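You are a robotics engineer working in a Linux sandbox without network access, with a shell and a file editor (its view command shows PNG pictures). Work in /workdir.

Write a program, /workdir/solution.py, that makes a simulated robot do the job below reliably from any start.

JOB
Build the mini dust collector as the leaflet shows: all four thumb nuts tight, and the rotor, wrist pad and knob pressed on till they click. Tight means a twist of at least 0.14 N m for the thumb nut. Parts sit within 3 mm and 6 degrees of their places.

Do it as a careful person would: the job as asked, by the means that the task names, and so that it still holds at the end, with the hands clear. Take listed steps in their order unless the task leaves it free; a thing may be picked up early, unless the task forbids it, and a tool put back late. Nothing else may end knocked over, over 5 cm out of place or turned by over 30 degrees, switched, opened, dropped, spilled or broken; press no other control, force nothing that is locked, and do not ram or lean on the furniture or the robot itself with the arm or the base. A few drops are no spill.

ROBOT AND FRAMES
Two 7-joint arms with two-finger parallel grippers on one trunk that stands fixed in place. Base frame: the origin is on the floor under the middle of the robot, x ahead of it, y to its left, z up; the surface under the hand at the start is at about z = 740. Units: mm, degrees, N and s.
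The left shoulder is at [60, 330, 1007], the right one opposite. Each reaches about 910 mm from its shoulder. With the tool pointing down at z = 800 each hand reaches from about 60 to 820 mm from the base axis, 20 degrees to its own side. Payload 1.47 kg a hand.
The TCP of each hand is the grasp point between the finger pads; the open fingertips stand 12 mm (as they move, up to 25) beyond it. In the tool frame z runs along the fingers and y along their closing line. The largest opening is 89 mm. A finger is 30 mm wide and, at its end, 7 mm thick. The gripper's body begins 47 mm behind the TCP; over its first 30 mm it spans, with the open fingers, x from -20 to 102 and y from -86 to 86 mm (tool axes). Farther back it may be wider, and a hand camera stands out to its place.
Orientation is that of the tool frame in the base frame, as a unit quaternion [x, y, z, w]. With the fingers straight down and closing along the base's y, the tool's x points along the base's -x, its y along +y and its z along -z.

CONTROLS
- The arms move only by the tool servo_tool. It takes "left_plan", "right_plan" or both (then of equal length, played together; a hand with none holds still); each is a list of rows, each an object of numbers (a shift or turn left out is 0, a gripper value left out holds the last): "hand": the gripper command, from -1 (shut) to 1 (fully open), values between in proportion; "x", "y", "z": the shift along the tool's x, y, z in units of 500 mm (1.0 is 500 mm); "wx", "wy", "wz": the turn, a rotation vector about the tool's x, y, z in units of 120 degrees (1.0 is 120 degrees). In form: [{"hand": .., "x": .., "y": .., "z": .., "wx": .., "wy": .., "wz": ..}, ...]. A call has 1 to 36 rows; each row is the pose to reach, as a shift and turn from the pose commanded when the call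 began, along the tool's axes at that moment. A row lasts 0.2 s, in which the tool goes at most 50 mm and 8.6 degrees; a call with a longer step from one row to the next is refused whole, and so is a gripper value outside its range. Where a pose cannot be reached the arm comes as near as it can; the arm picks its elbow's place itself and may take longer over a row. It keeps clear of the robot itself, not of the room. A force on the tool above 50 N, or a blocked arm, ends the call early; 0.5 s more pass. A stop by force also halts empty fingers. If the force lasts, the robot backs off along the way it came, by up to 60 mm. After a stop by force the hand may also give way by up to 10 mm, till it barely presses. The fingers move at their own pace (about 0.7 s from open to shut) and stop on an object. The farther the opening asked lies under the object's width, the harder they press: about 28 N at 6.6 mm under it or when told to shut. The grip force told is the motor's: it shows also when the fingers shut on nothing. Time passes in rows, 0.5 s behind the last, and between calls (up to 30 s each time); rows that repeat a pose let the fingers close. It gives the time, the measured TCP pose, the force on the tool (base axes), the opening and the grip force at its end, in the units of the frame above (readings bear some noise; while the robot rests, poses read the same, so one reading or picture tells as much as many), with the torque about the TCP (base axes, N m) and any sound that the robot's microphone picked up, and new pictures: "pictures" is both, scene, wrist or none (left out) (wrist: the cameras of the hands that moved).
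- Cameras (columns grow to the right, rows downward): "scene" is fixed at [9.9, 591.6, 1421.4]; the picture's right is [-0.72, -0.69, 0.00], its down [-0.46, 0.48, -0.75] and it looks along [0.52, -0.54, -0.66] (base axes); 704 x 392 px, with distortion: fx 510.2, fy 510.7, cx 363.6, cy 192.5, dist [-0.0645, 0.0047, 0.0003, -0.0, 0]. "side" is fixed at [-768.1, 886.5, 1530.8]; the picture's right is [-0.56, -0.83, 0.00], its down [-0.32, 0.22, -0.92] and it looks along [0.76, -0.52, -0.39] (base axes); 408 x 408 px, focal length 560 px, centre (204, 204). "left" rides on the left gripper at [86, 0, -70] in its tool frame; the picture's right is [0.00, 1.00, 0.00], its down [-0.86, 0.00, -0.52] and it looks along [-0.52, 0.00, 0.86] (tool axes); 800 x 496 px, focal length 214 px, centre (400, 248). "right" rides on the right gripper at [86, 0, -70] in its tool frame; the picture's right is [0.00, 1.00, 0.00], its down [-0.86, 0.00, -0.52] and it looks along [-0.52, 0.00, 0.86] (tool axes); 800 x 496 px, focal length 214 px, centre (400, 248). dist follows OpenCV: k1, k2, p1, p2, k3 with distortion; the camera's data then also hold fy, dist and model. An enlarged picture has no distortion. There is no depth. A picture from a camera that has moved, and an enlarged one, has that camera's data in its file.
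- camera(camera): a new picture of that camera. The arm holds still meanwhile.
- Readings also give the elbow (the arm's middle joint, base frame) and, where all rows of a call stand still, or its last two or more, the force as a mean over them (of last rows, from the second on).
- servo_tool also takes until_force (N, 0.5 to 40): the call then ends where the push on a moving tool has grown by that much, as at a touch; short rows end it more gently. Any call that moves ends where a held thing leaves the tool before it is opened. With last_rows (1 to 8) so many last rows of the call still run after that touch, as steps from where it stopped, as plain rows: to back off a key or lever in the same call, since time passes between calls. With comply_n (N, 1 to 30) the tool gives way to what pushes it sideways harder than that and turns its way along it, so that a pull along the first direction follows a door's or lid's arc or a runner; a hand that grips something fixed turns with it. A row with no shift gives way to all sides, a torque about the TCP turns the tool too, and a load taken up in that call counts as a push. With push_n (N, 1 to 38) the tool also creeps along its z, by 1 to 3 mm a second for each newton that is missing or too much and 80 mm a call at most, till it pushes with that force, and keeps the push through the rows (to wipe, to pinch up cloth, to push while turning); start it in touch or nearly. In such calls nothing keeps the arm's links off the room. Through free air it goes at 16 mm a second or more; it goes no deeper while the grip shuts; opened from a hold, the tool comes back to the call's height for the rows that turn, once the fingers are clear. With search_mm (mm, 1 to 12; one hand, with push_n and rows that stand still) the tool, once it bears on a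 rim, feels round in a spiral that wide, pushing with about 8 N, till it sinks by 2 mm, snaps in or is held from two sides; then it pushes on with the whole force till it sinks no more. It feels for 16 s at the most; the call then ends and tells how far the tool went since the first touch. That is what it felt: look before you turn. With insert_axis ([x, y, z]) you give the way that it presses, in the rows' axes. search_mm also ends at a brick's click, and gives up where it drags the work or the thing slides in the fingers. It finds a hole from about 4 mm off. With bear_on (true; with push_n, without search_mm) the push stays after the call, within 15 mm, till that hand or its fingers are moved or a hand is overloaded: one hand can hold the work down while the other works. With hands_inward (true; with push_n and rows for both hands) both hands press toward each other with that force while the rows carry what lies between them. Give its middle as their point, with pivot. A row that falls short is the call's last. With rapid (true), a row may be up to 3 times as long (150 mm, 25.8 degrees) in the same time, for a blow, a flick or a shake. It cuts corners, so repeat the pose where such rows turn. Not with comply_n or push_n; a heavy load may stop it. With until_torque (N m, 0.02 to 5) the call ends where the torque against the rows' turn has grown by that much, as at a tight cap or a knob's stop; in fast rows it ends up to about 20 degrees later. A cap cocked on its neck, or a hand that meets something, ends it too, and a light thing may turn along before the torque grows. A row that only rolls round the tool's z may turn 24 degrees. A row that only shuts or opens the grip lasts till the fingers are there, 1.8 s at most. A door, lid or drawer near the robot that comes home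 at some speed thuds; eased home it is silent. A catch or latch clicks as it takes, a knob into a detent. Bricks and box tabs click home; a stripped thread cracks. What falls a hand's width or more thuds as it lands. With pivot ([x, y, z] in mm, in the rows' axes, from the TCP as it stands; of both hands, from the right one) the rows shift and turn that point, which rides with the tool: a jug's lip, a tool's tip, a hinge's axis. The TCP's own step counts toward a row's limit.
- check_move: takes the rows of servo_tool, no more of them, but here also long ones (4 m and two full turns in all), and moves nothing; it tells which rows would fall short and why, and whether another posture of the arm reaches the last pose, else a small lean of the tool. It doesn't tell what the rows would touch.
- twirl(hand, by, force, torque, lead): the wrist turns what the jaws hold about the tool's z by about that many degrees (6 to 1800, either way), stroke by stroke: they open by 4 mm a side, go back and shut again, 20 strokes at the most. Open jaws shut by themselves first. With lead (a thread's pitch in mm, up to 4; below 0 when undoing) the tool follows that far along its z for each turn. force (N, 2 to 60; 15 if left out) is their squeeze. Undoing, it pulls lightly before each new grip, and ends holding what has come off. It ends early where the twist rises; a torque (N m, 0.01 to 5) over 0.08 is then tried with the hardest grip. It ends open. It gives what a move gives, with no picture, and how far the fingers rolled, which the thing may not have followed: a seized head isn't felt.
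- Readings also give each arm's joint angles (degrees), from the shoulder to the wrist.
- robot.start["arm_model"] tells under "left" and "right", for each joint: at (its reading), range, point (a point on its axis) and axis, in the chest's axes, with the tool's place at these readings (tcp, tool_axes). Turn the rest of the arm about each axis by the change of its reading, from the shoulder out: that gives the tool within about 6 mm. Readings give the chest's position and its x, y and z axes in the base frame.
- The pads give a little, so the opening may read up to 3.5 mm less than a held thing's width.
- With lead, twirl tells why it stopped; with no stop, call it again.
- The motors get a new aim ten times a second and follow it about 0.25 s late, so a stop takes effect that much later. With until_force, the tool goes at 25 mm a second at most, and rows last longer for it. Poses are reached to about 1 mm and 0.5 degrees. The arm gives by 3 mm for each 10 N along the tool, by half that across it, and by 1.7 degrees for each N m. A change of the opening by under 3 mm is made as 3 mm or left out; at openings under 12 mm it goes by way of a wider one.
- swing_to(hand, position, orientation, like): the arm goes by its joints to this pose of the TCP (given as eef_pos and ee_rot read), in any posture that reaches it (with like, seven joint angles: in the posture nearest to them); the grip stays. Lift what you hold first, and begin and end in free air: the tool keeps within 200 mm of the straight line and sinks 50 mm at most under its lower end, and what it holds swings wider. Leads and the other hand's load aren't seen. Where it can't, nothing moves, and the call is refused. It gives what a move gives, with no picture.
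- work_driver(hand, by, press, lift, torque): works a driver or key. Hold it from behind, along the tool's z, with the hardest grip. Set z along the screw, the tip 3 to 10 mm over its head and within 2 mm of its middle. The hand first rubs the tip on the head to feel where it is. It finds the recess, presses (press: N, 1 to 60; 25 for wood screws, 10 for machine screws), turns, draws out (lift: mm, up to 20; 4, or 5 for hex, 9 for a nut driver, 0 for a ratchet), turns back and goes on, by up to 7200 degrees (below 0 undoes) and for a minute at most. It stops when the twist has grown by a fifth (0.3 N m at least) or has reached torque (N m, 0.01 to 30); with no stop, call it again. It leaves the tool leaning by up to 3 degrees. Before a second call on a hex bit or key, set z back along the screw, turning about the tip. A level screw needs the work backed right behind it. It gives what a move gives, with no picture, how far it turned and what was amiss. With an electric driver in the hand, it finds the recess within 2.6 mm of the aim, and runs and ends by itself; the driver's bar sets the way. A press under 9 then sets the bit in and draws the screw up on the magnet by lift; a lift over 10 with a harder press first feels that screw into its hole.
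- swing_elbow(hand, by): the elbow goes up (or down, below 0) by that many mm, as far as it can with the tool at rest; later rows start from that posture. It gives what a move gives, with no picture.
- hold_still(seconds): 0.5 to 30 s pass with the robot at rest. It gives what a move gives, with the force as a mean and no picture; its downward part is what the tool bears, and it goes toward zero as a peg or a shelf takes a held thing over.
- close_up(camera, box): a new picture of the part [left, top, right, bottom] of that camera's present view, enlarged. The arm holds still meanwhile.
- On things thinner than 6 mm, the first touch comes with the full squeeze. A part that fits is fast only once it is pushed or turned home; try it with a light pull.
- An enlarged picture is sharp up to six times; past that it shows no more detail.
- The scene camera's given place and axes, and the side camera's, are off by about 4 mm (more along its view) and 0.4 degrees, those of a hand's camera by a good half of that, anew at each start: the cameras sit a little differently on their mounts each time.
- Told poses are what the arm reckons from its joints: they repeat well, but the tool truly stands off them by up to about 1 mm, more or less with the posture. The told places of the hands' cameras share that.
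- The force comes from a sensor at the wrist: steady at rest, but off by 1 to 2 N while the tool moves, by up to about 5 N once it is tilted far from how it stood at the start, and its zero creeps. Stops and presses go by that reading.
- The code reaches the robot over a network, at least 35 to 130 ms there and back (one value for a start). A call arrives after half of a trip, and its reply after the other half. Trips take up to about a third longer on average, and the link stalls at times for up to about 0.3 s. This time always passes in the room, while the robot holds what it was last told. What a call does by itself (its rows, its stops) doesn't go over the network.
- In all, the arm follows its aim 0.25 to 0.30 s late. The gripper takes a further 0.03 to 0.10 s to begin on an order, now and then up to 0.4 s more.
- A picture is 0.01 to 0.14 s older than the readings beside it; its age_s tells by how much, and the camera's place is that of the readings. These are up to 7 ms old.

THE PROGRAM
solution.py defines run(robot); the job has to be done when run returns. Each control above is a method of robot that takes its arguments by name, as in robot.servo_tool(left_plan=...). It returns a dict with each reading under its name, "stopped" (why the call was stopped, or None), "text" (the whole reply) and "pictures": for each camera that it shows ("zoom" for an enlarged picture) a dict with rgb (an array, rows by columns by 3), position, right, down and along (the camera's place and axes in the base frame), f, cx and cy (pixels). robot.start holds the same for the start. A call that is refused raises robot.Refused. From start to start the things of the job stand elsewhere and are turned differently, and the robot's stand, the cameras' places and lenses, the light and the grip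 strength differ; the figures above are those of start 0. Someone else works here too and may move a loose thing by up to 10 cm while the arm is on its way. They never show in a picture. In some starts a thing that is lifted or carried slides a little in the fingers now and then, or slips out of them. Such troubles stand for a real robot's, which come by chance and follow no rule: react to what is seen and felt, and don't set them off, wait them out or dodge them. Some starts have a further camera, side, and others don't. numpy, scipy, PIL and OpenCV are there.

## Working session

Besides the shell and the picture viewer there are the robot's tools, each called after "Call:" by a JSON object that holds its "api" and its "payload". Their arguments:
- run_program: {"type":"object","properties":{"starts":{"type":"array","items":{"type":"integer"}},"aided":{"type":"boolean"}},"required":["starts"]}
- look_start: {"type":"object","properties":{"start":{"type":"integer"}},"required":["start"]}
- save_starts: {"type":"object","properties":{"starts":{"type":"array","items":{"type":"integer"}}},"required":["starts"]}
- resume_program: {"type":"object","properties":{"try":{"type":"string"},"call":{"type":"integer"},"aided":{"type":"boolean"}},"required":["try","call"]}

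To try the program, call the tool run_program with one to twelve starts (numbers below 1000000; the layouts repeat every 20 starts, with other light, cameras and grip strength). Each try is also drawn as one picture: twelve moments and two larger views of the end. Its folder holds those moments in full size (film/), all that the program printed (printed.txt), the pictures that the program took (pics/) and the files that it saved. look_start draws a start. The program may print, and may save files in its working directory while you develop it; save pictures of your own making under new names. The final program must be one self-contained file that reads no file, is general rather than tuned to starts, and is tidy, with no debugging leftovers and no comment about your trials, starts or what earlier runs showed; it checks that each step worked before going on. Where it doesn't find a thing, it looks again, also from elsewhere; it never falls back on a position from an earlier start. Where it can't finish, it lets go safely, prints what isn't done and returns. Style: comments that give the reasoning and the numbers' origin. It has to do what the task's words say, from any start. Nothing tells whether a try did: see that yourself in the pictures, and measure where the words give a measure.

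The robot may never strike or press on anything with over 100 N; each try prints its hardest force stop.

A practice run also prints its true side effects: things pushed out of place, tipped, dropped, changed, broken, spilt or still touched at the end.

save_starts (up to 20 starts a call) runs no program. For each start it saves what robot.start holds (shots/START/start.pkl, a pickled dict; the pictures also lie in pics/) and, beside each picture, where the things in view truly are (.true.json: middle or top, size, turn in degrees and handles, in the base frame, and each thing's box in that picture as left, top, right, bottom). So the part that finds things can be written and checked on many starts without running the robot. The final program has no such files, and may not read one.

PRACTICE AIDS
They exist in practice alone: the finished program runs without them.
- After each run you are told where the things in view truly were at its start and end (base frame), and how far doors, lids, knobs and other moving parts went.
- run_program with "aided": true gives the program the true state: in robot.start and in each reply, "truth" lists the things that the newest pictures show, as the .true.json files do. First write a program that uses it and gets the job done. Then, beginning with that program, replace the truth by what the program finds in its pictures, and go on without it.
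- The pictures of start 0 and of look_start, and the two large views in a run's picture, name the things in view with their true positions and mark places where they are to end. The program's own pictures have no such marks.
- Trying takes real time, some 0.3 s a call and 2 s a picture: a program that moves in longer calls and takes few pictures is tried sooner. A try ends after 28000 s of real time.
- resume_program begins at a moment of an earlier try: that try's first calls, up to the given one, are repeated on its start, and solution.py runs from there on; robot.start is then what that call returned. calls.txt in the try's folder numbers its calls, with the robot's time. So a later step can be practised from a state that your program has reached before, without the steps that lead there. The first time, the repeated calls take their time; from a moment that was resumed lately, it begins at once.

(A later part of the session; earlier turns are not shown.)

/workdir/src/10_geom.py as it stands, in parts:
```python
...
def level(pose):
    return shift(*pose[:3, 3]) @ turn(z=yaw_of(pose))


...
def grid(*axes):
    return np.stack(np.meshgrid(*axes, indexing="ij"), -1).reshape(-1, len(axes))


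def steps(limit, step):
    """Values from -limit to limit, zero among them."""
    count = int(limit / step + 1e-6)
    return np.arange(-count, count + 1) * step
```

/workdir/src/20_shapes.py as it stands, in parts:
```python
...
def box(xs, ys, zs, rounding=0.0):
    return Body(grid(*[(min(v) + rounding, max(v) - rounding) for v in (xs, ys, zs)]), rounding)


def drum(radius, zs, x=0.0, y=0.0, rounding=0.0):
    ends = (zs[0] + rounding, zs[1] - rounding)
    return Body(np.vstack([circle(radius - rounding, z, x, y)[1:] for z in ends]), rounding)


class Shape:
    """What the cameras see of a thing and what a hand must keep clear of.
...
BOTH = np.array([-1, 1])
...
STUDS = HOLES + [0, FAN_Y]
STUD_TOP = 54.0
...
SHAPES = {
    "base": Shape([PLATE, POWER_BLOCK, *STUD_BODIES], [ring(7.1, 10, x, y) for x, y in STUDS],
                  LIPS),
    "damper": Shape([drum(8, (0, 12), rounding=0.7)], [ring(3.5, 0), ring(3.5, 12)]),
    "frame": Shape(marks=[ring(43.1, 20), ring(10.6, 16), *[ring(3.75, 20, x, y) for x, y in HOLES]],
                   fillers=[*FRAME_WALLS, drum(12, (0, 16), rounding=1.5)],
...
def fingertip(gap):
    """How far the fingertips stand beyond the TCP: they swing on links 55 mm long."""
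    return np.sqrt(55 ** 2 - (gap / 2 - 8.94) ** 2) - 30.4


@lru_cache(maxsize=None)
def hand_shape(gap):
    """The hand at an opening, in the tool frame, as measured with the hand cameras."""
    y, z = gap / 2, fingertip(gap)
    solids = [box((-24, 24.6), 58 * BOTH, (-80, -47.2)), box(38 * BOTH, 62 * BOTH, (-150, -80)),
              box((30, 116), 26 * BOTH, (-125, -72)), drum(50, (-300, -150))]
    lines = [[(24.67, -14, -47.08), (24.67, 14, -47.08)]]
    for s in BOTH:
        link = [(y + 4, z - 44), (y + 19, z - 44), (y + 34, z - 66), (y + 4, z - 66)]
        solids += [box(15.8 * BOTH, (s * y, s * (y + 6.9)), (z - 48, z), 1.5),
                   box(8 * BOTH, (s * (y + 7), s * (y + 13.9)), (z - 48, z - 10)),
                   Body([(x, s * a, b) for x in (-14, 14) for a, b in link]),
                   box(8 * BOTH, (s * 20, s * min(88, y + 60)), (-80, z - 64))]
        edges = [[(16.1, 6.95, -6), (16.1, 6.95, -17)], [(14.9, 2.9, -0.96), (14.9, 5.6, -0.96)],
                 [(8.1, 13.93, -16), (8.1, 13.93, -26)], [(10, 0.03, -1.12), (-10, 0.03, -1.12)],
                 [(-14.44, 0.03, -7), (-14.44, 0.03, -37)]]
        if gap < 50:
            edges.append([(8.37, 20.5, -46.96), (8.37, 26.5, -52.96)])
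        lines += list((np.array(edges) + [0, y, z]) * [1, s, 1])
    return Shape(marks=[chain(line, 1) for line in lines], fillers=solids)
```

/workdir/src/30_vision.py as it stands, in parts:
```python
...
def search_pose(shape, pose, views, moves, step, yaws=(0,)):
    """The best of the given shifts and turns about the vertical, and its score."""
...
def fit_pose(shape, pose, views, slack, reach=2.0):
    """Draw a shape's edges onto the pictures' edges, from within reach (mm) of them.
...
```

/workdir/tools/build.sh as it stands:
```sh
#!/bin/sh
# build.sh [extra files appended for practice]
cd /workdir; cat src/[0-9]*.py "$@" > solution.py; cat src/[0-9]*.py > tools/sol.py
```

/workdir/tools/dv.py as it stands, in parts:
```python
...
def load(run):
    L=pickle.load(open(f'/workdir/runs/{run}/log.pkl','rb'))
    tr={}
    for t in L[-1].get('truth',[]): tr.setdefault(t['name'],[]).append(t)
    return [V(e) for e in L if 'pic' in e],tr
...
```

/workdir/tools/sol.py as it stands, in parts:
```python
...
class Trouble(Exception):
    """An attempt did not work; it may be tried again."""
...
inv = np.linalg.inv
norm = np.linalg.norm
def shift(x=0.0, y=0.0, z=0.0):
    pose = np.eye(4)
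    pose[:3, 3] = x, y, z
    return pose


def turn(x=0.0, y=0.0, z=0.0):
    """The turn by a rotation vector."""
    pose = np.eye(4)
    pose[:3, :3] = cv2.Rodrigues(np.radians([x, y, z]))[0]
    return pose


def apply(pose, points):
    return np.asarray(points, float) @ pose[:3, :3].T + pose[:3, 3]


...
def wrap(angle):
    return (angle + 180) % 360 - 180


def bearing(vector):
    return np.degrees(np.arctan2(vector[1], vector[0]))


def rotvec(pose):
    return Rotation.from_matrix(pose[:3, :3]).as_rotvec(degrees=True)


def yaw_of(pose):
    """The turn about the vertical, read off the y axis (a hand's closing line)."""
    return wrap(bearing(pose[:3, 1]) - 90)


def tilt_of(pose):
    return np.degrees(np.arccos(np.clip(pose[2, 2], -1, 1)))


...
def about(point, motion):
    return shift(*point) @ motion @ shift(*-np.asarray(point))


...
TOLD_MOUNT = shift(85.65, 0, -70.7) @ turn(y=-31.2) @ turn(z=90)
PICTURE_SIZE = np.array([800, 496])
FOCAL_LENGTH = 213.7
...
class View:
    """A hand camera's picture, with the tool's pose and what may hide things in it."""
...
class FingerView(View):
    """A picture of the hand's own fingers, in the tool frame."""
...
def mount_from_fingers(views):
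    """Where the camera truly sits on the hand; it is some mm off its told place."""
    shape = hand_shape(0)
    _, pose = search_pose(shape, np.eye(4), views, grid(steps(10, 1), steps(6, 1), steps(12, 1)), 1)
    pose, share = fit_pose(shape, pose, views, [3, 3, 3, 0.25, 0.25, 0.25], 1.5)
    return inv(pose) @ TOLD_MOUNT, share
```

View /workdir/start0/pics/000_scene.png

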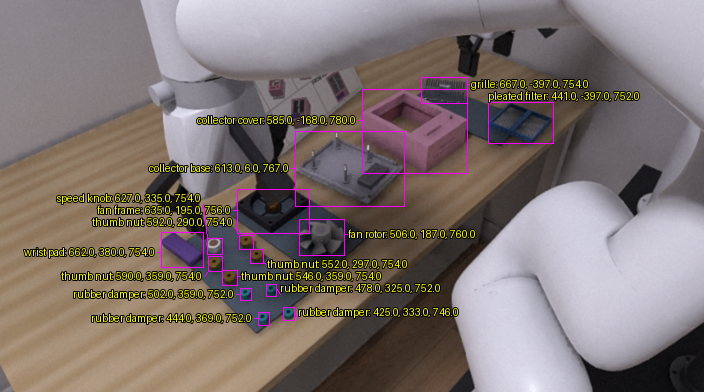

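```bash
cd /workdir && ls pics runs; cat src/ex1.py tools/dv.py tools/mont.py tools/logm.py tools/tab.py; python3 tools/tab.py 1; python3 - <<'E'
import pickle
d=pickle.load(open('shots/1/start.pkl','rb'))
print(d.keys()); print(d['arm_model']); print(d['text'][:3000])
E
```

```text
pics:
a.png
b.png
ba1.pkl
ba2.pkl
ba3.pkl
ba4.pkl
ba5.pkl
m0.png
m1.png

runs:
002_start1
003_start0
004_start0
005_start0
006_start1
006_start11
006_start14
006_start15
006_start19
006_start3
006_start4
006_start7
def run(robot):
    b=B(robot)
    try: go(b,robot)
    finally:
        b.log.append(dict(name='truth',truth=robot.start['truth'])); b.save()
def go(b,robot):
    import io,contextlib
    T={}
    for t in robot.start['truth']: T.setdefault(t['name'],[]).append(np.array(t['centre']))
    t0=time.time()
    base=T['collector base'][0]
    def fingers(h):
        for g in(0,45,88.8):
            b.grip(h,g)
            b.box(h,[260,262,540,436],f'fing{g}')
        b.pic(h,'fingw')
    def around(h,c,z,rad,name,yaws):
        for y in yaws:
            b.move(h,[c[0],c[1],z],down(phi(h,c)+180+y),hold=2)
            b.zoom(h,c,rad,name)
    def pair(h,c,z,rad,name,y,d=55):
        R=down(y)
        for s in(-1,1):
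            b.move(h,np.array([c[0],c[1],z])+R@[-30,s*d,0],R,hold=2)
            b.zoom(h,c,rad,name)
    with open('moves.txt','w') as f, contextlib.redirect_stdout(f):
        b.move('right',[400,-350,1000],down(-90))
        b.move('left',[450,330,1000],down(-90))
        c=T['fan frame'][0]
        b.move('left',[base[0]-150,base[1],850],down(-90)); fingers('left')
        b.move('left',[c[0]-50,c[1],880],down(-90))
        around('left',c,850,70,'frame',(135,45,-45,-135))
        pair('left',T['fan rotor'][0],840,50,'rotor',60)
        for n in('speed knob','wrist pad'): pair('left',T[n][0],820,55,n,60)
        for n in('thumb nut','rubber damper'):
            for c in T[n]: pair('left',c,820,35,n,60)
        b.move('left',[350,400,1000],down(60))
        around('right',T['collector cover'][0]+[0,0,30],940,130,'cover',(135,45,-45,-135))
        around('right',base,880,115,'base',(-135,-45,45,135))
        b.move('right',[base[0]-150,base[1],880],down(-60)); fingers('right')
        b.move('right',[base[0]-150,base[1]-300,920],down(-60))
        for n in('grille','pleated filter'): pair('right',T[n][0],860,85,n,-70)
    print(time.time()-t0,time.time())
import numpy as np,cv2,pickle
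from scipy.spatial.transform import Rotation as Rot
from scipy.optimize import least_squares
np.set_printoptions(precision=2,suppress=True,linewidth=200)
def T(p=(0,0,0),w=(0,0,0)):
    M=np.eye(4);M[:3,:3]=Rot.from_rotvec(w,degrees=True).as_matrix();M[:3,3]=p;return M
def ap(M,P): return np.asarray(P)@M[:3,:3].T+M[:3,3]
inv=np.linalg.inv
a=np.radians(31.2)
CAM=np.eye(4);CAM[:3,:3]=np.array([[0,1,0],[-np.cos(a),0,-np.sin(a)],[-np.sin(a),0,np.cos(a)]]).T;CAM[:3,3]=[85.65,0,-70.7]
class V:
    def __init__(s,e):
        p=e['pic'];s.e=e;s.rgb=p['rgb'];s.f=p['f'];s.c=np.array([p['cx'],p['cy']])-.5
        M=np.eye(4);M[:3,:3]=Rot.from_matrix(np.column_stack([p['right'],p['down'],p['along']])).as_matrix();M[:3,3]=p['position'];s.told=M;s.M=M
        s._im=None
    @property
    def im(s):
        if s._im is None: s._im=cv2.GaussianBlur(s.rgb.astype('f'),(0,0),0.8)
        return s._im
    def proj(s,P,M=None):
        d=ap(inv(s.M if M is None else M),P);return s.c+s.f*d[...,:2]/d[...,2:]
    def ray(s,uv):
        uv=np.asarray(uv,float);return np.concatenate([(uv-s.c)/s.f,np.ones(uv.shape[:-1]+(1,))],-1)@s.M[:3,:3].T
    def search(s,uv,n,r):
        k=np.arange(-r-1,r+1.01,.5);t=n[:,::-1]*[1,-1]
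        pr=0
        for o in(-1.5,0,1.5):
            q=(uv+o*t)[:,None]+n[:,None]*k[None,:,None]
            pr=pr+cv2.remap(s.im,q[...,0].astype('f'),q[...,1].astype('f'),cv2.INTER_CUBIC,borderMode=cv2.BORDER_REPLICATE)/3
        g=np.linalg.norm(pr[:,2:]-pr[:,:-2],axis=2);k=k[1:-1]
        pk=(g[:,1:-1]>=g[:,2:])&(g[:,1:-1]>g[:,:-2])
        sc=np.where(pk,np.sqrt(g[:,1:-1]),0)*np.exp(-.5*(k[1:-1]/r)**2*2)
        j=sc.argmax(1)+1;i=np.arange(len(uv));a,b,c=g[i,j-1],g[i,j],g[i,j+1]
        off=k[j]+.25*(a-c)/np.minimum(a-2*b+c,-1e-6)
        H,W=s.rgb.shape[:2]
        ok=(sc.max(1)>0)&(b>2)&(uv>r+2).all(1)&(uv<[W-r-3,H-r-3]).all(1)
        return uv+n*off[:,None],ok
def load(run):
    L=pickle.load(open(f'/workdir/runs/{run}/log.pkl','rb'))
    tr={}
    for t in L[-1].get('truth',[]): tr.setdefault(t['name'],[]).append(t)
    return [V(e) for e in L if 'pic' in e],tr
def tpose(t): return T([*t['centre'][:2],t['foot_top_z'][0]],[0,0,t['yaw']])
def ortho(v,M,z,r,s,c=(0,0),grid=10):
    g=np.arange(-r,r,s);X,Y=np.meshgrid(g+c[0],-g+c[1]);uv=v.proj(ap(M,np.stack([X,Y,X*0+z],-1))).astype('f')
    o=cv2.remap(v.rgb,uv[...,0],uv[...,1],cv2.INTER_CUBIC)[...,::-1].copy()
    if grid:
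        for x in np.arange(-200,201,grid):
            for y in np.arange(-200,201,grid):
                cv2.circle(o,(int(round((x-c[0]+r)/s)),int(round((r-y+c[1])/s))),2 if x%50==0 and y%50==0 else 1,(0,0,255) if x and y else (0,255,0),-1)
    return o
import sys,cv2,numpy as np
# mont.py out cols cellw cellh [-r] files...
out,cols,w,h=sys.argv[1],int(sys.argv[2]),int(sys.argv[3]),int(sys.argv[4]); fs=sys.argv[5:]
rot=False
if fs[0]=='-r': rot=True; fs=fs[1:]
cells=[]
for f in fs:
    im=cv2.imread(f)
    if rot: im=im[::-1,::-1]
    s=min(w/im.shape[1],h/im.shape[0]); im=cv2.resize(im,None,fx=s,fy=s,interpolation=cv2.INTER_AREA if s<1 else cv2.INTER_CUBIC)
    c=np.zeros((h,w,3),np.uint8); c[:im.shape[0],:im.shape[1]]=im[:h,:w]
    cv2.putText(c,f.split('/')[-1][:-4],(3,14),0,0.5,(0,255,255),1); cells.append(c)
while len(cells)%cols: cells.append(cells[0]*0)
cv2.imwrite(out,np.vstack([np.hstack(cells[i:i+cols]) for i in range(0,len(cells),cols)]))
import sys,cv2,numpy as np,pickle,re
# logm.py log out cols w h regex
L=pickle.load(open(sys.argv[1],'rb')); out,cols,w,h=sys.argv[2],*map(int,sys.argv[3:6]); cells=[]
for i,e in enumerate(L):
    if "pic" not in e: continue
    if not re.fullmatch(sys.argv[6],e['name']): continue
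    im=e['pic']['rgb'][...,::-1].copy()
    if len(sys.argv)>7: im=(255*(im/255.)**float(sys.argv[7])).astype(np.uint8)
    c=cv2.resize(im,(w,h),interpolation=cv2.INTER_AREA); cv2.putText(c,f"{i} {e['name']}",(3,14),0,0.5,(0,255,255),1); cells.append(c)
while len(cells)%cols: cells.append(cells[0]*0)
cv2.imwrite(out,np.vstack([np.hstack(cells[i:i+cols]) for i in range(0,len(cells),cols)]))
import json,pickle,glob,sys
for s in map(int,sys.argv[1:]):
    d=pickle.load(open(f'shots/{s}/start.pkl','rb'))
    th={}
    for f in glob.glob(f'shots/{s}/pics/*.true.json'):
        for t in json.load(open(f))['things']:
            th[(t['name'],tuple(t['centre']))]=t
    print('==',s,list(d['pictures']),d['left_eef_pos'],d['right_eef_pos'],d['chest position'],d['chest axes'][0], d['arm_model']['left']['point'][0],len(th))
    for k in sorted(th):
        t=th[k]; print('   ',t['name'],t['centre'],t['size'],t['yaw'],t['tilt'],t['foot_top_z'],{a:b for a,b in t.items() if a not in('name','centre','size','yaw','tilt','foot_top_z','box')} or '')
== 1 ['scene', 'right', 'left', 'side'] [442.2, 473.9, 1089.3] [461.0, -41.4, 991.3] [-0.1, -0.0, 1007.3] [1.0, 0.0004, 0.0] [60.0, 330.0, 0.0] 16
    collector base [515.0, 11.0, 767.0] [140.0, 185.0, 54.0] -88.0 0 [740.0, 794.0] 
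    collector cover [447.0, -192.0, 780.0] [140.0, 185.0, 80.0] -90.0 0 [740.0, 820.0] 
    fan frame [531.0, 187.0, 756.0] [98.0, 98.0, 20.0] 89.0 0 [746.0, 766.0] 
    fan rotor [392.0, 196.0, 760.0] [80.0, 79.0, 28.0] -90.0 0 [746.0, 774.0] 
    grille [497.0, -391.0, 754.0] [112.0, 112.0, 16.0] -119.0 0 [746.0, 762.0] 
    pleated filter [317.0, -407.0, 752.0] [112.0, 112.0, 13.0] -180.0 0 [746.0, 759.0] 
    rubber damper [338.0, 384.0, 752.0] [16.0, 16.0, 12.0] 28.0 0 [746.0, 758.0] 
    rubber damper [370.0, 346.0, 752.0] [16.0, 16.0, 12.0] -107.0 0 [746.0, 758.0] 
    rubber damper [388.0, 397.0, 749.0] [16.0, 16.0, 12.0] -104.0 39 [738.0, 761.0] 
    rubber damper [406.0, 293.0, 752.0] [16.0, 16.0, 12.0] 11.0 0 [746.0, 758.0] 
    speed knob [527.0, 335.0, 754.0] [24.0, 24.0, 16.0] -90.0 0 [746.0, 762.0] 
    thumb nut [446.0, 311.0, 754.0] [22.0, 22.0, 16.0] -90.0 0 [746.0, 762.0] 
    thumb nut [446.0, 359.0, 754.0] [22.0, 22.0, 16.0] -90.0 0 [746.0, 762.0] 
    thumb nut [490.0, 311.0, 754.0] [22.0, 22.0, 16.0] -90.0 0 [746.0, 762.0] 
    thumb nut [490.0, 359.0, 754.0] [22.0, 22.0, 16.0] -90.0 0 [746.0, 762.0] 
    wrist pad [564.0, 335.0, 754.0] [84.0, 30.0, 17.0] -90.0 0 [746.0, 763.0] 
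dict_keys(['stopped', 'text', 'time_s', 'left_eef_pos', 'left_ee_rot', 'left_contact_force', 'left_ft_torque', 'left_finger_gap', 'left_grip_force', 'left_joint angles', 'left_elbow', 'right_eef_pos', 'right_ee_rot', 'right_contact_force', 'right_ft_torque', 'right_finger_gap', 'right_grip_force', 'right_joint angles', 'right_elbow', 'chest position', 'chest axes', 'pictures', 'arm_model'])
{'left': {'at': [-55.26, -15.74, 29.54, 110.77, 7.71, 83.14, 152.57], 'range': [[-175.0, 175.0], [-116.0, 118.0], [-175.0, 175.0], [-3.0, 181.0], [-175.0, 175.0], [-95.0, 178.0], [-175.0, 175.0]], 'point': [[60.0, 330.0, 0.0], [60.0, 330.0, 0.0], [14.7, 264.7, 282.0], [61.0, 286.1, 294.4], [375.4, 438.6, 329.3], [375.4, 438.6, 329.3], [442.6, 473.8, 232.2]], 'axis': [[0.0, 0.0, -1.0], [-0.8218, 0.5698, 0.0], [0.1546, 0.2229, -0.9625], [-0.4445, 0.8857, 0.1338], [-0.8798, -0.4598, 0.1207], [-0.4631, 0.8863, 0.0006], [0.0015, 0.0001, 1.0]], 'slides': [False, False, False, False, False, False, False], 'tcp': [442.4, 473.7, 82.4], 'tool_axes': [[-1.0, -0.0027, 0.0015], [-0.0027, 1.0, -0.0001], [-0.0015, -0.0001, -1.0]]}, 'right': {'at': [26.83, 3.78, 9.13, 108.49, -0.59, 67.73, -143.81], 'range': [[-175.0, 175.0], [-116.0, 118.0], [-175.0, 175.0], [-3.0, 181.0], [-175.0, 175.0], [-95.0, 178.0], [-175.0, 175.0]], 'point': [[60.0, -330.0, 0.0], [60.0, -330.0, 0.0], [77.2, -321.3, 292.4], [119.6, -290.5, 288.9], [399.7, -86.8, 231.2], [399.7, -86.8, 231.2], [461.1, -41.8, 134.2]], 'axis': [[0.0, 0.0, 1.0], [-0.4513, 0.8924, 0.0], [0.0588, 0.0297, 0.9978], [-0.5868, 0.8096, 0.0104], [0.7472, 0.5465, -0.3781], [-0.59, 0.8074, 0.001], [0.0002, 0.0013, -1.0]], 'slides': [False, False, False, False, False, False, False], 'tcp': [461.1, -41.6, -15.6], 'tool_axes': [[-1.0, 0.0006, -0.0002], [0.0006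, 1.0, 0.0013], [0.0002, 0.0013, -1.0]]}}
time_s: 0.0
left_eef_pos: [442.2, 473.9, 1089.3]
left_ee_rot: [-0.002, 1.0, 0.0, -0.001]
left_contact_force: [0.0, 0.0, 0.0]
left_ft_torque: [0.0, 0.0, 0.0]
left_finger_gap: 88.8
left_grip_force: 0.1
left_joint angles: [-55.3, -15.7, 29.5, 110.8, 7.7, 83.1, 152.6]
left_elbow: [61.1, 286.1, 1301.0]
right_eef_pos: [461.0, -41.4, 991.3]
right_ee_rot: [0.0, 1.0, 0.001, 0.0]
right_contact_force: [0.0, 0.0, 0.0]
right_ft_torque: [0.0, 0.0, 0.0]
right_finger_gap: 88.8
right_grip_force: 0.1
right_joint angles: [26.8, 3.8, 9.1, 108.5, -0.6, 67.7, -143.8]
right_elbow: [120.1, -289.9, 1296.0]
chest position: [-0.1, -0.0, 1007.3]
chest axes: [[1.0, 0.0004, 0.0], [-0.0004, 1.0, 0.0], [0.0, 0.0, 1.0]]
```

```bash
cd /workdir && ls runs/006_start1 runs/006_start1/pics | head -30; head -12 runs/006_start1/calls.txt; cat runs/006_start1/pics/$(ls runs/006_start1/pics | grep json | sed -n 6p); du -sh runs/006_start1/*
python3 - <<'E'
import re
p='src/20_shapes.py'
s=open(p).read()
s=s.replace('''def hand_shape(gap):
    """The hand at an opening, in the tool frame, as measured with the hand cameras."""
    y, z = gap / 2, fingertip(gap)
    solids = [box((-24, 24.6), 58 * BOTH, (-80, -47.2)), box(38 * BOTH, 62 * BOTH, (-150, -80)),
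              box((30, 116), 26 * BOTH, (-125, -72)), drum(50, (-300, -150))]
''','''def hand_shape(gap):
    """The gripper at an opening, in the tool frame, as measured with the hand cameras."""
    y, z = gap / 2, fingertip(gap)
    solids = [box((-24, 24.6), 58 * BOTH, (-80, -47.2))]
''')
s+='''

# What lies behind the gripper: its housing, the camera and the wrist.
WRIST = Shape(fillers=[box(38 * BOTH, 62 * BOTH, (-150, -80)), box((30, 116), 26 * BOTH, (-125, -60)),
                       drum(50, (-300, -150))])
'''
open(p,'w').write(s)
E
sh tools/build.sh; cd tools; python3 t1.py | tail -24 | grep base
```

```text
runs/006_start1:
calls.txt
film
film.png
log.pkl
moves.txt
pics
printed.txt
solution.py

runs/006_start1/pics:
000_left.json
000_left.png
000_right.json
000_right.png
000_scene.json
000_scene.png
000_side.json
000_side.png
006_zoom.json
006_zoom.png
009_zoom.json
009_zoom.png
011_zoom.json
011_zoom.png
012_left.json
012_left.png
016_zoom.json
016_zoom.png
018_zoom.json
1 3.2 s servo_tool
2 6.4 s servo_tool
3 9.1 s servo_tool
4 10.7 s servo_tool
5 10.8 s close_up
6 12.1 s servo_tool
7 12.2 s close_up
8 13.6 s servo_tool
9 13.6 s close_up
10 13.7 s camera
11 15.7 s servo_tool
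12 17.4 s servo_tool
{"position": [364.6, 96.3, 920.7], "right": [1.0, -0.0014, -0.0002], "down": [-0.001, -0.8568, 0.5156], "along": [-0.0009, -0.5156, -0.8568], "f": 609.1, "cx": 400.0, "cy": -39.9, "age_s": 0.02}4.0K	runs/006_start1/calls.txt
2.6M	runs/006_start1/film
1.3M	runs/006_start1/film.png
53M	runs/006_start1/log.pkl
8.0K	runs/006_start1/moves.txt
21M	runs/006_start1/pics
4.0K	runs/006_start1/printed.txt
8.0K	runs/006_start1/solution.py
base 0.41 0.71 [0.64 0.22 0.55] t0.2 y0.1 | cover 0.68 0.99 [-0.36  0.14  0.06] t0.1 y0.4 | frame 0.62 0.90 [-0.5  -0.24  0.4 ] t0.3 y0.6 | grille 0.61 0.82 [-0.08 -0.36  0.21] t0.3 y0.4 | filter 0.79 1.00 [0.31 0.01 0.16] t0.1 y0.1 | rotor 0.53 0.78 [-0.73  1.    0.12] t2.2 | knob 0.67 0.67 [-0.35  0.73 -0.55] t2.6 | nut 0.67 0.69 [-0.09  0.49 -0.09] t0.2 | damper 0.72 0.73 [-0.25  0.22 -0.95] t0.5 | pad 0.66 0.70 [-0.61  0.21 -0.64] t1.0 y0.5
base 0.40 0.76 [0.6  0.55 1.4 ] t0.3 y0.0 | cover 0.74 0.97 [ 0.51 -0.17 -0.23] t0.2 y0.2 | frame 0.64 0.99 [ 0.12 -0.38  0.55] t0.2 y-0.2 | grille 0.57 0.93 [ 0.54 -0.1  -0.14] t0.1 y0.1 | filter 0.79 0.95 [-0.05 -0.09  0.13] t0.0 y0.2 | rotor 0.47 0.88 [-1.53 -0.71  0.14] t0.6 | nut 0.67 0.92 [-0.41 -0.21  0.47] t1.0 | damper 0.76 1.00 [-0.32 -0.14  0.22] t0.2
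base 0.42 0.72 [0.28 0.9  0.42] t0.2 y-0.2 | cover 0.64 0.89 [0.23 0.14 0.82] t0.3 y-0.3 | frame 0.61 0.98 [0.74 0.61 0.34] t0.1 y0.0 | grille 0.57 0.92 [ 0.64  0.43 -0.2 ] t0.4 y0.4 | filter 0.80 1.00 [0.48 0.21 0.1 ] t0.4 y0.1 | rotor 0.54 0.99 [-0.42 -0.43  0.1 ] t0.7 | knob 0.55 0.81 [0.09 0.38 0.14] t0.1 | nut 0.66 0.90 [0.62 0.34 0.13] t0.9 | pad 0.67 0.74 [ 0.05  0.61 -0.95] t0.4 y-0.5
base 0.42 0.71 [0.25 0.14 1.06] t0.2 y0.2 | cover 0.67 1.00 [-0.08  0.67 -0.83] t0.1 y-0.1 | frame 0.60 0.94 [ 0.48  2.09 -0.76] t0.2 y-0.4 | grille 0.59 0.92 [-0.83  0.24 -0.56] t0.3 y0.5 | filter 0.80 0.88 [-0.24  1.32 -0.44] t0.1 y0.7 | rotor 0.50 1.00 [-1.45  0.13 -0.41] t0.6 | nut 0.68 0.86 [-0.62  1.4  -0.06] t1.1 | pad 0.68 0.82 [-0.46  1.94 -1.27] t1.7 y0.2
base 0.42 0.75 [ 0.36 -0.2   0.41] t0.5 y0.2 | cover 0.70 0.91 [-0.52 -0.22  0.51] t0.3 y-0.6 | frame 0.59 0.97 [ 0.67  0.75 -0.31] t0.3 y0.3 | rotor 0.43 0.74 [-0.92  0.19 -0.49] t0.5 | knob 0.53 0.78 [0.32 0.15 0.  ] t0.3 | nut 0.68 0.92 [-0.08  0.01 -0.03] t0.7 | damper 0.65 0.74 [-0.    0.18 -0.55] t0.8 | pad 0.72 0.75 [ 0.13  0.32 -1.32] t0.2 y0.3
base 0.40 0.72 [ 0.01 -0.9  -0.86] t0.5 y-0.2 | cover 0.67 0.97 [-0.4  -0.18 -1.1 ] t0.1 y-0.1 | frame 0.55 0.95 [-0.13  0.51 -0.54] t0.1 y-0.1 | grille 0.52 0.82 [-0.75 -0.33 -0.72] t0.3 y-0.4 | filter 0.80 0.98 [-1.01  0.72 -0.35] t0.3 y0.0 | rotor 0.40 0.73 [-0.96  0.01 -0.16] t0.6 | knob 0.54 0.85 [0.25 0.05 0.29] t0.1 | damper 0.74 0.99 [0.82 0.17 0.22] t0.3 | pad 0.65 0.76 [ 0.1   0.22 -0.77] t1.0 y-0.1
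base 0.41 0.68 [ 0.75 -0.39  1.48] t0.5 y0.5 | cover 0.68 1.00 [-0.08 -0.43  0.18] t0.1 y-0.2 | frame 0.56 0.92 [-0.24 -0.29  0.4 ] t0.2 y-0.4 | grille 0.63 0.84 [-0.06 -0.25 -0.07] t0.1 y-0.4 | filter 0.81 1.00 [ 0.18  0.39 -0.28] t0.2 y-0.2 | rotor 0.50 0.90 [ 0.17 -0.88  0.2 ] t0.5 | knob 0.69 0.94 [ 0.47  0.48 -0.33] t0.7 | nut 0.69 0.87 [0.53 0.26 0.45] t0.9 | damper 0.71 1.00 [0.57 0.56 0.07] t0.5 | pad 0.70 0.80 [ 0.48  0.77 -0.26] t2.0 y-0.5
base 0.42 0.76 [-0.07 -0.83 -0.27] t0.1 y-0.1 | cover 0.69 1.00 [-0.21 -0.37 -0.33] t0.0 y0.1 | frame 0.57 0.96 [-0.08  0.44 -0.47] t0.2 y0.0 | grille 0.58 0.94 [-0.36  0.13 -0.19] t0.1 y-0.1 | filter 0.80 0.97 [-0.22  0.31 -0.3 ] t0.1 y-0.2 | rotor 0.52 0.87 [-1.3   0.15 -0.46] t0.7 | knob 0.69 0.99 [-0.37 -0.24  0.11] t0.5 | nut 0.70 0.91 [-0.37  0.   -0.2 ] t0.6 | pad 0.68 0.74 [-0.4   0.04 -0.62] t0.9 y0.0
```

```bash
cd /workdir && cat > src/40_arm.py <<'E'


# ---------------------------------------------------------------- arms

WIDEST = 88.8
# From the arm model: upper arm and forearm together span 649 mm, and the wrist joint lies
# 247 mm behind the TCP and 76 mm aside. The span is kept a little under the full stretch.
ARM_SPAN, WRIST_BEHIND, WRIST_ASIDE = 634.0, 247.0, 76.0


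def down(point, yaw=0.0, pitch=0.0):
    """The tool pointing down. At yaw 0 its camera looks ahead; pitch swings the fingers that way."""
    return shift(*point) @ turn(z=yaw) @ turn(y=180 - pitch)


class Link:
    """Makes the robot's calls and keeps its newest readings."""

    def __init__(self, robot):
        self.robot = robot
        self.readings = robot.start

    def call(self, control, **arguments):
        self.readings = getattr(self.robot, control)(**arguments)
        return self.readings


class Arm:
    def __init__(self, link, side):
        self.link, self.side = link, side
        self.sign = 1 if side == "left" else -1
        start = link.robot.start
        self.shoulder = np.add(start["chest position"], np.array([60, 330 * self.sign, 0])
                               @ np.array(start["chest axes"]))
        self.aim = self.pose
        self.mount = TOLD_MOUNT

    def read(self, name):
        return np.array(self.link.readings[f"{self.side}_{name}"], float)

    @property
    def pose(self):
        pose = shift(*self.read("eef_pos"))
        pose[:3, :3] = Rotation.from_quat(self.read("ee_rot")).as_matrix()
        return pose

    @property
    def gap(self):
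        return float(np.clip(self.read("finger_gap"), 0, WIDEST))

    def spare_reach(self, pose):
        """How much farther the arm could stretch at this pose."""
        x, y, z = apply(inv(pose), self.shoulder)
        return ARM_SPAN - np.hypot(np.hypot(x, y) - WRIST_ASIDE, z + WRIST_BEHIND)

    def outward(self, point):
        return bearing(np.asarray(point) - self.shoulder)

    def roll(self, pose):
        """About the last joint's angle at a pose: zero with the camera on the far side."""
        return wrap(yaw_of(pose) - self.outward(apply(pose, (0, 0, -WRIST_BEHIND))) - 180)

    def path(self, goal, step=45.0, start=None):
        """Poses on the straight way to a goal, turning the way that the last joint can go."""
        if start is None:
            start, joint = self.aim, self.sign * self.read("joint angles")[6]
            roll = joint + wrap(self.roll(start) - joint)
        else:
            roll = self.roll(start)
        swing = self.roll(goal) - roll
        swing += wrap(yaw_of(goal) - yaw_of(start) - swing)
        lean = rotvec(inv(turn(z=swing) @ start) @ goal)
        way = goal[:3, 3] - start[:3, 3]
        count = int(max(norm(way) / step, np.hypot(swing, 1.3 * norm(lean)) / 8.2)) + 1
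        return [shift(*t * way) @ about(start[:3, 3], turn(z=t * swing)) @ start @ turn(*t * lean)
                for t in np.arange(1, count + 1) / count]

    def play(self, poses, gap=None, **options):
        """One servo call through the poses. Returns why it was stopped, or None."""
        rows = []
        for pose in poses:
            change = inv(self.aim) @ pose
            values = np.concatenate([change[:3, 3] / 500, rotvec(change) / 120]).round(7)
            rows.append(dict(zip(("x", "y", "z", "wx", "wy", "wz"), values.tolist())))
            if gap is not None:
                rows[-1]["hand"] = float(np.clip(2 * gap / WIDEST - 1, -1, 1))
        stopped = self.link.call("servo_tool", **{self.side + "_plan": rows}, **options)["stopped"]
        self.aim = poses[-1]
        if stopped or "push_n" in options or norm((self.pose - self.aim)[:3, 3]) > 15:
            self.aim = self.pose
        return stopped

    def follow(self, poses, gap=None):
        # Twenty rows turn less than half a turn, so their rotation vectors are unambiguous.
        for first in range(0, len(poses), 20):
            stopped = self.play(poses[first:first + 20], gap)
            if stopped:
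                raise Trouble(f"the {self.side} arm was stopped: {stopped}")

    def move(self, goal, step=45.0, gap=None):
        self.follow(self.path(goal, step) + [goal], gap)

    def grip(self, gap):
        self.play([self.aim] * 2, gap)

    def look(self, point=None, radius=None):
        """A picture from the hand camera: all of its view, or enlarged round a point."""
        robot = self.link.robot
        if point is None:
            return View(robot.camera(camera=self.side)["pictures"][self.side], self.mount, self.gap)
        seen = apply(inv(self.pose @ self.mount), point)
        centre = PICTURE_SIZE / 2 + FOCAL_LENGTH * seen[:2] / seen[2]
        # An enlargement past six times shows no more.
        half = max(FOCAL_LENGTH * radius * norm(seen) / seen[2] ** 2, PICTURE_SIZE[1] / 12)
        centre = np.clip(centre, 20, PICTURE_SIZE - 20)
        part = np.clip([centre - half, centre + half], 0, PICTURE_SIZE).astype(int).ravel().tolist()
        return View(robot.close_up(camera=self.side, box=part)["pictures"]["zoom"], self.mount, self.gap)

    def calibrate(self):
        """Find the camera's place on the hand from the fingers' outlines at two openings."""
        views = []
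        for gap in (WIDEST, 45, 18):
            self.grip(gap)
            reply = self.link.robot.close_up(camera=self.side, box=[260, 262, 540, 436])
            views.append(FingerView(reply["pictures"]["zoom"], self.gap))
        self.mount, share = mount_from_fingers(views)
        return share
E
cat > src/dev_log.py <<'E'


# ================================================================ practice only
import pickle, time, traceback
np.set_printoptions(precision=2, suppress=True, linewidth=200)
NAME={'base':'collector base','cover':'collector cover','frame':'fan frame','grille':'grille','filter':'pleated filter','rotor':'fan rotor','knob':'speed knob','nut':'thumb nut','damper':'rubber damper','pad':'wrist pad'}
_LOG=[None]
def say(*a):
    if _LOG[0] is None: _LOG[0]=open('log.txt','w')
    print(*a,file=_LOG[0],flush=True)
class Spy:
    def __init__(s,robot):
        s._r=robot; s.start=robot.start; s._f=open('calls.pkl','wb'); s._n=0; s._keep('start',{},robot.start); s.truth=robot.start.get('truth')
    def _keep(s,name,kw,r):
        if isinstance(r,dict):
            r=dict(r); r['pictures']={c:{k:v for k,v in p.items() if k!='rgb'}|{'sum':int(np.asarray(p['rgb']).sum(dtype=np.int64))} for c,p in r.get('pictures',{}).items()}
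        pickle.dump((name,kw,r),s._f); s._f.flush()
    def __getattr__(s,name):
        f=getattr(s._r,name)
        if name=='Refused': return f
        def g(**kw):
            s._n+=1
            try: r=f(**kw)
            except s._r.Refused as e:
                s._keep(name,kw,str(e)); say(f'#{s._n}',name,'REFUSED',e); raise
            s._keep(name,kw,r)
            if r.get('truth'): s.truth=r['truth']
            h=kw.get('hand') or ('left' if 'left_plan' in kw else 'right' if 'right_plan' in kw else None)
            if name=='hold_still': h=getattr(s,'_h','left')
            if h and name!='check_move':
                s.__dict__['_h']=h
                extra=[l for l in r['text'].split('\n') if l and not l.startswith(('left_','right_','time_s','chest'))]
                rows=kw.get(h+'_plan',[{}]); R=np.eye(4);R[:3,:3]=Rotation.from_quat(r[h+'_ee_rot']).as_matrix()
                say(f'#{s._n} {r["time_s"]}s {h[0]}',name if name!='servo_tool' else f'n{len(rows)}'+(f' g{(rows[-1]["hand"]+1)*44.4:.0f}' if 'hand' in rows[-1] else ''),
                    *[f'{k}={v}' for k,v in kw.items() if not k.endswith('_plan') and k!='hand'],'p',r[h+'_eef_pos'],f'y{yaw_of(R):.1f} t{180-tilt_of(R):.1f} q{r[h+"_joint angles"][6]:.0f}','F',r[h+'_contact_force'],'T',r[h+'_ft_torque'],'gap',r[h+'_finger_gap'],r[h+'_grip_force'],*(['STOP',r['stopped']] if r['stopped'] else []),*extra)
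            else: say(f'#{s._n}',name,*kw.values() if name!='check_move' else [r['text']])
            return r
        return g
    _h='left'
def true_poses(truth):
    T={}
    for k,n in NAME.items():
        T[k]=[shift(*t['centre'][:2],t['foot_top_z'][0])@turn(z=t['yaw']) for t in truth if t['name']==n and not t['tilt']]
    return T
_main=globals().get('run')
def run(robot):
    t0=time.time()
    try: (globals().get('explore') or _main)(Spy(robot))
    except Exception: say(traceback.format_exc()); print(traceback.format_exc()[-600:])
    say('real time',round(time.time()-t0),'cpu',round(time.process_time()))
E
python3 - <<'E'
import sys; sys.path.insert(0,'/workdir/tools'); sys.path.insert(0,'/workdir/src')
import subprocess; subprocess.run('sh tools/build.sh',shell=True,cwd='/workdir')
from sol import *
import ex_lib
print(down((0,0,0),0,20)[:3,:3].round(2)); print(ex_lib.down(0,20).round(2))
print(apply(down((0,0,0),0,20),[86,0,-70]))
E
```

```text
[[-0.94  0.    0.34]
 [ 0.    1.    0.  ]
 [-0.34  0.   -0.94]]
[[-0.94  0.   -0.34]
 [ 0.    1.    0.  ]
 [ 0.34  0.   -0.94]]
[-104.75    0.     36.36]
```

```bash
cd /workdir && python3 - <<'E'
p='src/40_arm.py'
s=open(p).read()
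s=s.replace('''At yaw 0 its camera looks ahead; pitch swings the fingers that way."""''','''At yaw 0 its camera looks ahead; a pitch raises the camera's side."""''').replace("turn(y=180 - pitch)","turn(y=180 + pitch)")
open(p,'w').write(s)
E
cat > src/ex2.py <<'E'
def lift(a,z):
    p=a.aim.copy(); p[2,3]=z; a.move(p)
def travel(a,goal,z=860,gap=None):
    if a.aim[2,3]<z: lift(a,z)
    g=goal.copy(); g[2,3]=max(z,g[2,3]); a.move(g,gap=gap)
    if g[2,3]>goal[2,3]: a.move(goal)
def pair(a,kind,P,yaw,h,rad,d=50,slack=(3,3,2,1,1,2),z=860):
    sh=SHAPES[kind]; c=apply(P,sh.middle); vs=[]
    for s in(-1,1):
        g=down((*c[:2],c[2]+h),yaw)@shift(-30,s*d,0)
        travel(a,g,z,WIDEST) if s<0 else a.move(g)
        vs.append(a.look(c,rad))
    big=sh.radius>42
    sc,Q=search_pose(sh,P,vs,grid(steps(4.5,1.5),steps(4.5,1.5),[0]),1.5,steps(3,1.5) if big else(0,))
    Q,s=fit_pose(sh,Q,vs,slack); say('FIT',kind,Q[:3,3],'vs truth',Q[:3,3]-P[:3,3],round(yaw_of(Q),2),round(tilt_of(Q),2),round(sc,2),round(s,2))
    return Q
def held(a,kind,G,rad):
    sh=SHAPES[kind]; P=a.pose@G; v=a.look(apply(P,sh.middle),rad); P=v.tool@G
    Q,s=fit_pose(sh,P,[v],(1,1,.7,1,1,1)); H=inv(v.tool)@Q
    say('HELD',kind,H[:3,3],'change',H[:3,3]-G[:3,3],rotvec(inv(G)@H),round(s,2)); return H
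def touch(a,dz,f,step=2):
    return a.play(a.path(shift(z=-dz)@a.aim,step),until_force=f)
def explore(robot):
    T=true_poses(robot.start['truth']); L=Link(robot); a=Arm(L,'left'); b=Arm(L,'right')
    var=int(robot.start['pictures']['left']['rgb'].sum())%3; say('variant',var); print('variant',var)
    b.move(down((300,-450,1000),-90))
    a.move(down((420,200,900),-90)); say('cal',a.calibrate())
    B=level(pair(a,'base',T['base'][0],40,110,110,70)); by=yaw_of(B)
    # touch the plate
    travel(a,down(apply(B,(0,22,45)),by),gap=0); touch(a,25,3,1); L.call('hold_still',seconds=0.5); lift(a,860)
    ds=T['damper']+[shift(*t['centre'][:2],t['centre'][2]-6) for t in robot.start['truth'] if t['name']=='rubber damper' and t['tilt']]
    for i,D in enumerate(ds[:3]):
        D=level(pair(a,'damper',D,-90,70,30)); g=down(apply(D,(0,0,2+fingertip(16))),-90)
        travel(a,g,800,30); a.grip([15,12,0][i]); H=inv(a.pose)@D; lift(a,830); H=held(a,'damper',H,20); H[1,3]=0
        S=B@shift(*STUDS[i],STUD_TOP+4); g=down(S[:3,3],by)@shift(*-H[:3,3]); travel(a,g,840); a.look(S[:3,3],25)
        touch(a,50,4,2); L.call('hold_still',seconds=0.5); a.look(apply(a.pose,(0,0,20)),25); a.grip(24); a.look(apply(a.pose,(0,0,20)),25); lift(a,850)
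    for n in ('knob','pad','rotor','frame'):
        P=level(pair(a,n,T[n][0],-90,80,60)); top=SHAPES[n].size[2] if n!='frame' else 16
        w={'knob':24,'pad':30,'rotor':34,'frame':24}[n]; y=yaw_of(P) if n=='pad' else -90
        if n=='pad' and abs(wrap(y+90))>90: y+=180
        if n=='knob': y=180
        g=down(apply(P,(0,0,top-11+fingertip(w))),y)
        travel(a,g,840,w+12); a.grip(0); L.call('hold_still',seconds=0.5); H=inv(a.pose)@P; lift(a,900); L.call('hold_still',seconds=1); held(a,n,H,60)
        # show its underside to the other hand
        a.move(down((400,90,930),90,80)); b.move(down((400,-130,930),-90,80)); c=apply(a.pose@H,(0,0,0)); b.look(c,SHAPES[n].radius)
        b.move(down((450,-70,930),-60,80)); b.look(c,SHAPES[n].radius)
        b.move(down((400,-250,950),-90,80))
        travel(a,shift(z=5)@g,900); touch(a,8,3,1); a.grip(w+12); lift(a,860); L.call('hold_still',seconds=1)
    # a nut on the bare stud
    N=level(pair(a,'nut',T['nut'][0],-90,70,30)); g=down(apply(N,(0,0,4+fingertip(22))),-135)
    travel(a,g,800,34); a.grip(0); H=inv(a.pose)@N; lift(a,830); H=held(a,'nut',H,20); H[1,3]=0
    S=B@shift(*STUDS[3],STUD_TOP+4); g=down(S[:3,3],by)@shift(*-H[:3,3]); travel(a,g,840); a.look(S[:3,3],25)
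    touch(a,20,3,1); L.call('hold_still',seconds=0.5); a.look(S[:3,3],25)
    for k in range(3):
        L.call('twirl',hand='left',by=360,lead=[1,1.5,2][var],torque=0.2); a.aim=a.pose; v=a.look(S[:3,3],25)
        sc,Q=search_pose(SHAPES['nut'],v.tool@H,[v],grid([0],[0],steps(6,.5)),.5); Q,s=fit_pose(SHAPES['nut'],Q,[v],(.2,.2,3,1,1,1)); say('nut at',apply(inv(B),Q[:3,3]),s)
    lift(a,860)
    # is the base loose?
    g=down(apply(B,(0,-58.8,12+fingertip(66))),by+90); travel(a,g,860,80); a.grip(0); a.play(a.path(shift(-60,0,0)@a.aim,3),until_force=20); L.call('hold_still',seconds=0.5); a.grip(80); lift(a,860)
E
sh tools/build.sh src/dev_log.py src/ex2.py
```

```text
(no output)
```

Call:
{"api": "run_program", "payload": {"starts": [21,41,61], "aided": true}}

```text
start 21: the program ran to its end; ended at 267 s after 185 calls; force stops 0; side effects: vac fan is still touched; picture: runs/007_start21/film.png
truly, at the start (base frame, mm): collector base middle [515.0, 11.0, 767.0], turned -88.0 degrees; rubber damper middle [338.0, 384.0, 752.0], turned 28.0 degrees; rubber damper middle [370.0, 346.0, 752.0], turned -107.0 degrees; rubber damper middle [388.0, 397.0, 749.0], turned -104.0 degrees; rubber damper middle [406.0, 293.0, 752.0], turned 11.0 degrees; fan frame middle [531.0, 187.0, 756.0], turned 89.0 degrees; collector cover middle [447.0, -192.0, 780.0], turned -90.0 degrees; pleated filter middle [317.0, -407.0, 752.0], turned -180.0 degrees; grille middle [497.0, -391.0, 754.0], turned -119.0 degrees; thumb nut middle [446.0, 359.0, 754.0], turned -90.0 degrees; thumb nut middle [446.0, 311.0, 754.0], turned -90.0 degrees; thumb nut middle [490.0, 359.0, 754.0], turned -90.0 degrees; thumb nut middle [490.0, 311.0, 754.0], turned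 -90.0 degrees; fan rotor middle [392.0, 196.0, 760.0], turned -90.0 degrees; wrist pad middle [564.0, 335.0, 754.0], turned -90.0 degrees; speed knob middle [527.0, 335.0, 754.0], turned -90.0 degrees
truly, at the end (base frame, mm): collector base middle [515.0, 11.0, 767.0], turned -88.0 degrees; rubber damper middle [495.0, 52.0, 758.0], turned 25.0 degrees; rubber damper middle [577.0, 55.0, 758.0], turned -111.0 degrees; rubber damper middle [388.0, 397.0, 749.0], turned -105.0 degrees; rubber damper middle [497.0, -30.0, 758.0], turned -52.0 degrees; fan frame middle [528.0, 196.0, 801.0], turned -28.0 degrees; collector cover middle [447.0, -192.0, 780.0], turned -90.0 degrees; pleated filter middle [317.0, -407.0, 752.0], turned -180.0 degrees; grille middle [497.0, -391.0, 754.0], turned -119.0 degrees; thumb nut middle [446.0, 359.0, 754.0], turned -90.0 degrees; thumb nut middle [446.0, 311.0, 754.0], turned -90.0 degrees; thumb nut middle [490.0, 359.0, 754.0], turned -90.0 degrees; thumb nut middle [490.0, 311.0, 754.0], turned -90.0 degrees; fan rotor middle [393.0, 197.0, 760.0], turned -90.0 degrees; wrist pad middle [564.0, 335.0, 754.0], turned -90.0 degrees; speed knob middle [516.0, 339.0, 754.0], turned -99.0 degrees
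variant 2
, **options)["stopped"]
              ~~~~~~~~~~~~~~^^^^^^^^^^^^^^^^^^^^^^^^^^^^^^^^^^^^^^^^^^^^^^^^^^^^^^^^
  File "solution.py", line 477, in call
    self.readings = getattr(self.robot, control)(**arguments)
                    ~~~~~~~~~~~~~~~~~~~~~~~~~~~~^^^^^^^^^^^^^
  File "solution.py", line 603, in g
    try: r=f(**kw)
           ~^^^^^^
           ~~~~~~~~~~~~^^
Refused: row 1 steps farther than a row can; nothing moved

start 41: the program ran to its end; ended at 153 s after 115 calls; force stops 1, the hardest at 50 N; side effects: vac knob is still touched; picture: runs/007_start41/film.png
truly, at the start (base frame, mm): collector base middle [515.0, 11.0, 767.0], turned -88.0 degrees; rubber damper middle [338.0, 384.0, 752.0], turned 28.0 degrees; rubber damper middle [370.0, 346.0, 752.0], turned -107.0 degrees; rubber damper middle [388.0, 397.0, 749.0], turned -104.0 degrees; rubber damper middle [406.0, 293.0, 752.0], turned 11.0 degrees; fan frame middle [531.0, 187.0, 756.0], turned 89.0 degrees; collector cover middle [447.0, -192.0, 780.0], turned -90.0 degrees; pleated filter middle [317.0, -407.0, 752.0], turned -180.0 degrees; grille middle [497.0, -391.0, 754.0], turned -119.0 degrees; thumb nut middle [446.0, 359.0, 754.0], turned -90.0 degrees; thumb nut middle [446.0, 311.0, 754.0], turned -90.0 degrees; thumb nut middle [490.0, 359.0, 754.0], turned -90.0 degrees; thumb nut middle [490.0, 311.0, 754.0], turned -90.0 degrees; fan rotor middle [392.0, 196.0, 760.0], turned -90.0 degrees; wrist pad middle [564.0, 335.0, 754.0], turned -90.0 degrees; speed knob middle [527.0, 335.0, 754.0], turned -90.0 degrees
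truly, at the end (base frame, mm): collector base middle [515.0, 11.0, 767.0], turned -88.0 degrees; rubber damper middle [495.0, 52.0, 758.0], turned 25.0 degrees; rubber damper middle [577.0, 55.0, 758.0], turned -123.0 degrees; rubber damper middle [388.0, 397.0, 749.0], turned -105.0 degrees; rubber damper middle [497.0, -31.0, 758.0], turned 21.0 degrees; fan frame middle [531.0, 187.0, 756.0], turned 89.0 degrees; collector cover middle [447.0, -192.0, 780.0], turned -90.0 degrees; pleated filter middle [317.0, -407.0, 752.0], turned -180.0 degrees; grille middle [497.0, -391.0, 754.0], turned -119.0 degrees; thumb nut middle [446.0, 359.0, 754.0], turned -90.0 degrees; thumb nut middle [446.0, 311.0, 754.0], turned -90.0 degrees; thumb nut middle [490.0, 359.0, 754.0], turned -90.0 degrees; thumb nut middle [490.0, 311.0, 754.0], turned -90.0 degrees; fan rotor middle [392.0, 196.0, 760.0], turned -90.0 degrees; wrist pad middle [567.0, 335.0, 754.0], turned -90.0 degrees; speed knob middle [525.0, 335.0, 754.0], turned -89.0 degrees
variant 1
  ~~~~~~^^^^^^^^^^^^^^
  File "solution.py", line 636, in travel
    if g[2,3]>goal[2,3]: a.move(goal)
                         ~~~~~~^^^^^^
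  File "solution.py", line 554, in move
    self.follow(self.path(goal, step) + [goal], gap)
    ~~~~~~~~~~~^^^^^^^^^^^^^^^^^^^^^^^^^^^^^^^^^^^^^
  File "solution.py", line 551, in follow
    raise Trouble(f"the {self.side} arm was stopped: {stopped}")
<run_path>.Trouble: the left arm was stopped: stopped in row 3 (left hand): the force on the tool passed its limit at 50 N (the readings are from after the stop); the commanded pose is now the measured one

start 61: the program ran to its end; ended at 373 s after 219 calls; force stops 0; side effects: none; picture: runs/007_start61/film.png
truly, at the start (base frame, mm): collector base middle [515.0, 11.0, 767.0], turned -88.0 degrees; rubber damper middle [338.0, 384.0, 752.0], turned 28.0 degrees; rubber damper middle [370.0, 346.0, 752.0], turned -107.0 degrees; rubber damper middle [388.0, 397.0, 749.0], turned -104.0 degrees; rubber damper middle [406.0, 293.0, 752.0], turned 11.0 degrees; fan frame middle [531.0, 187.0, 756.0], turned 89.0 degrees; collector cover middle [447.0, -192.0, 780.0], turned -90.0 degrees; pleated filter middle [317.0, -407.0, 752.0], turned -180.0 degrees; grille middle [497.0, -392.0, 754.0], turned -119.0 degrees; thumb nut middle [446.0, 359.0, 754.0], turned -90.0 degrees; thumb nut middle [446.0, 311.0, 754.0], turned -90.0 degrees; thumb nut middle [490.0, 359.0, 754.0], turned -90.0 degrees; thumb nut middle [490.0, 311.0, 754.0], turned -90.0 degrees; fan rotor middle [392.0, 196.0, 760.0], turned -90.0 degrees; wrist pad middle [564.0, 335.0, 754.0], turned -90.0 degrees; speed knob middle [527.0, 335.0, 754.0], turned -90.0 degrees
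truly, at the end (base frame, mm): collector base middle [457.0, 10.0, 767.0], turned -87.0 degrees; rubber damper middle [339.0, 383.0, 752.0], turned 22.0 degrees; rubber damper middle [518.0, 54.0, 758.0], turned 80.0 degrees; rubber damper middle [388.0, 397.0, 749.0], turned -105.0 degrees; rubber damper middle [440.0, -32.0, 758.0], turned 20.0 degrees; fan frame middle [532.0, 186.0, 756.0], turned 89.0 degrees; collector cover middle [447.0, -192.0, 780.0], turned -90.0 degrees; pleated filter middle [317.0, -407.0, 752.0], turned -180.0 degrees; grille middle [497.0, -392.0, 754.0], turned -119.0 degrees; thumb nut middle [522.0, -28.0, 795.0], turned -42.0 degrees; thumb nut middle [446.0, 311.0, 754.0], turned -90.0 degrees; thumb nut middle [490.0, 359.0, 754.0], turned -90.0 degrees; thumb nut middle [490.0, 311.0, 754.0], turned -90.0 degrees; fan rotor middle [392.0, 196.0, 760.0], turned -90.0 degrees; wrist pad middle [564.0, 336.0, 754.0], turned -90.0 degrees; speed knob middle [523.0, 335.0, 754.0], turned -94.0 degrees
variant 1
```

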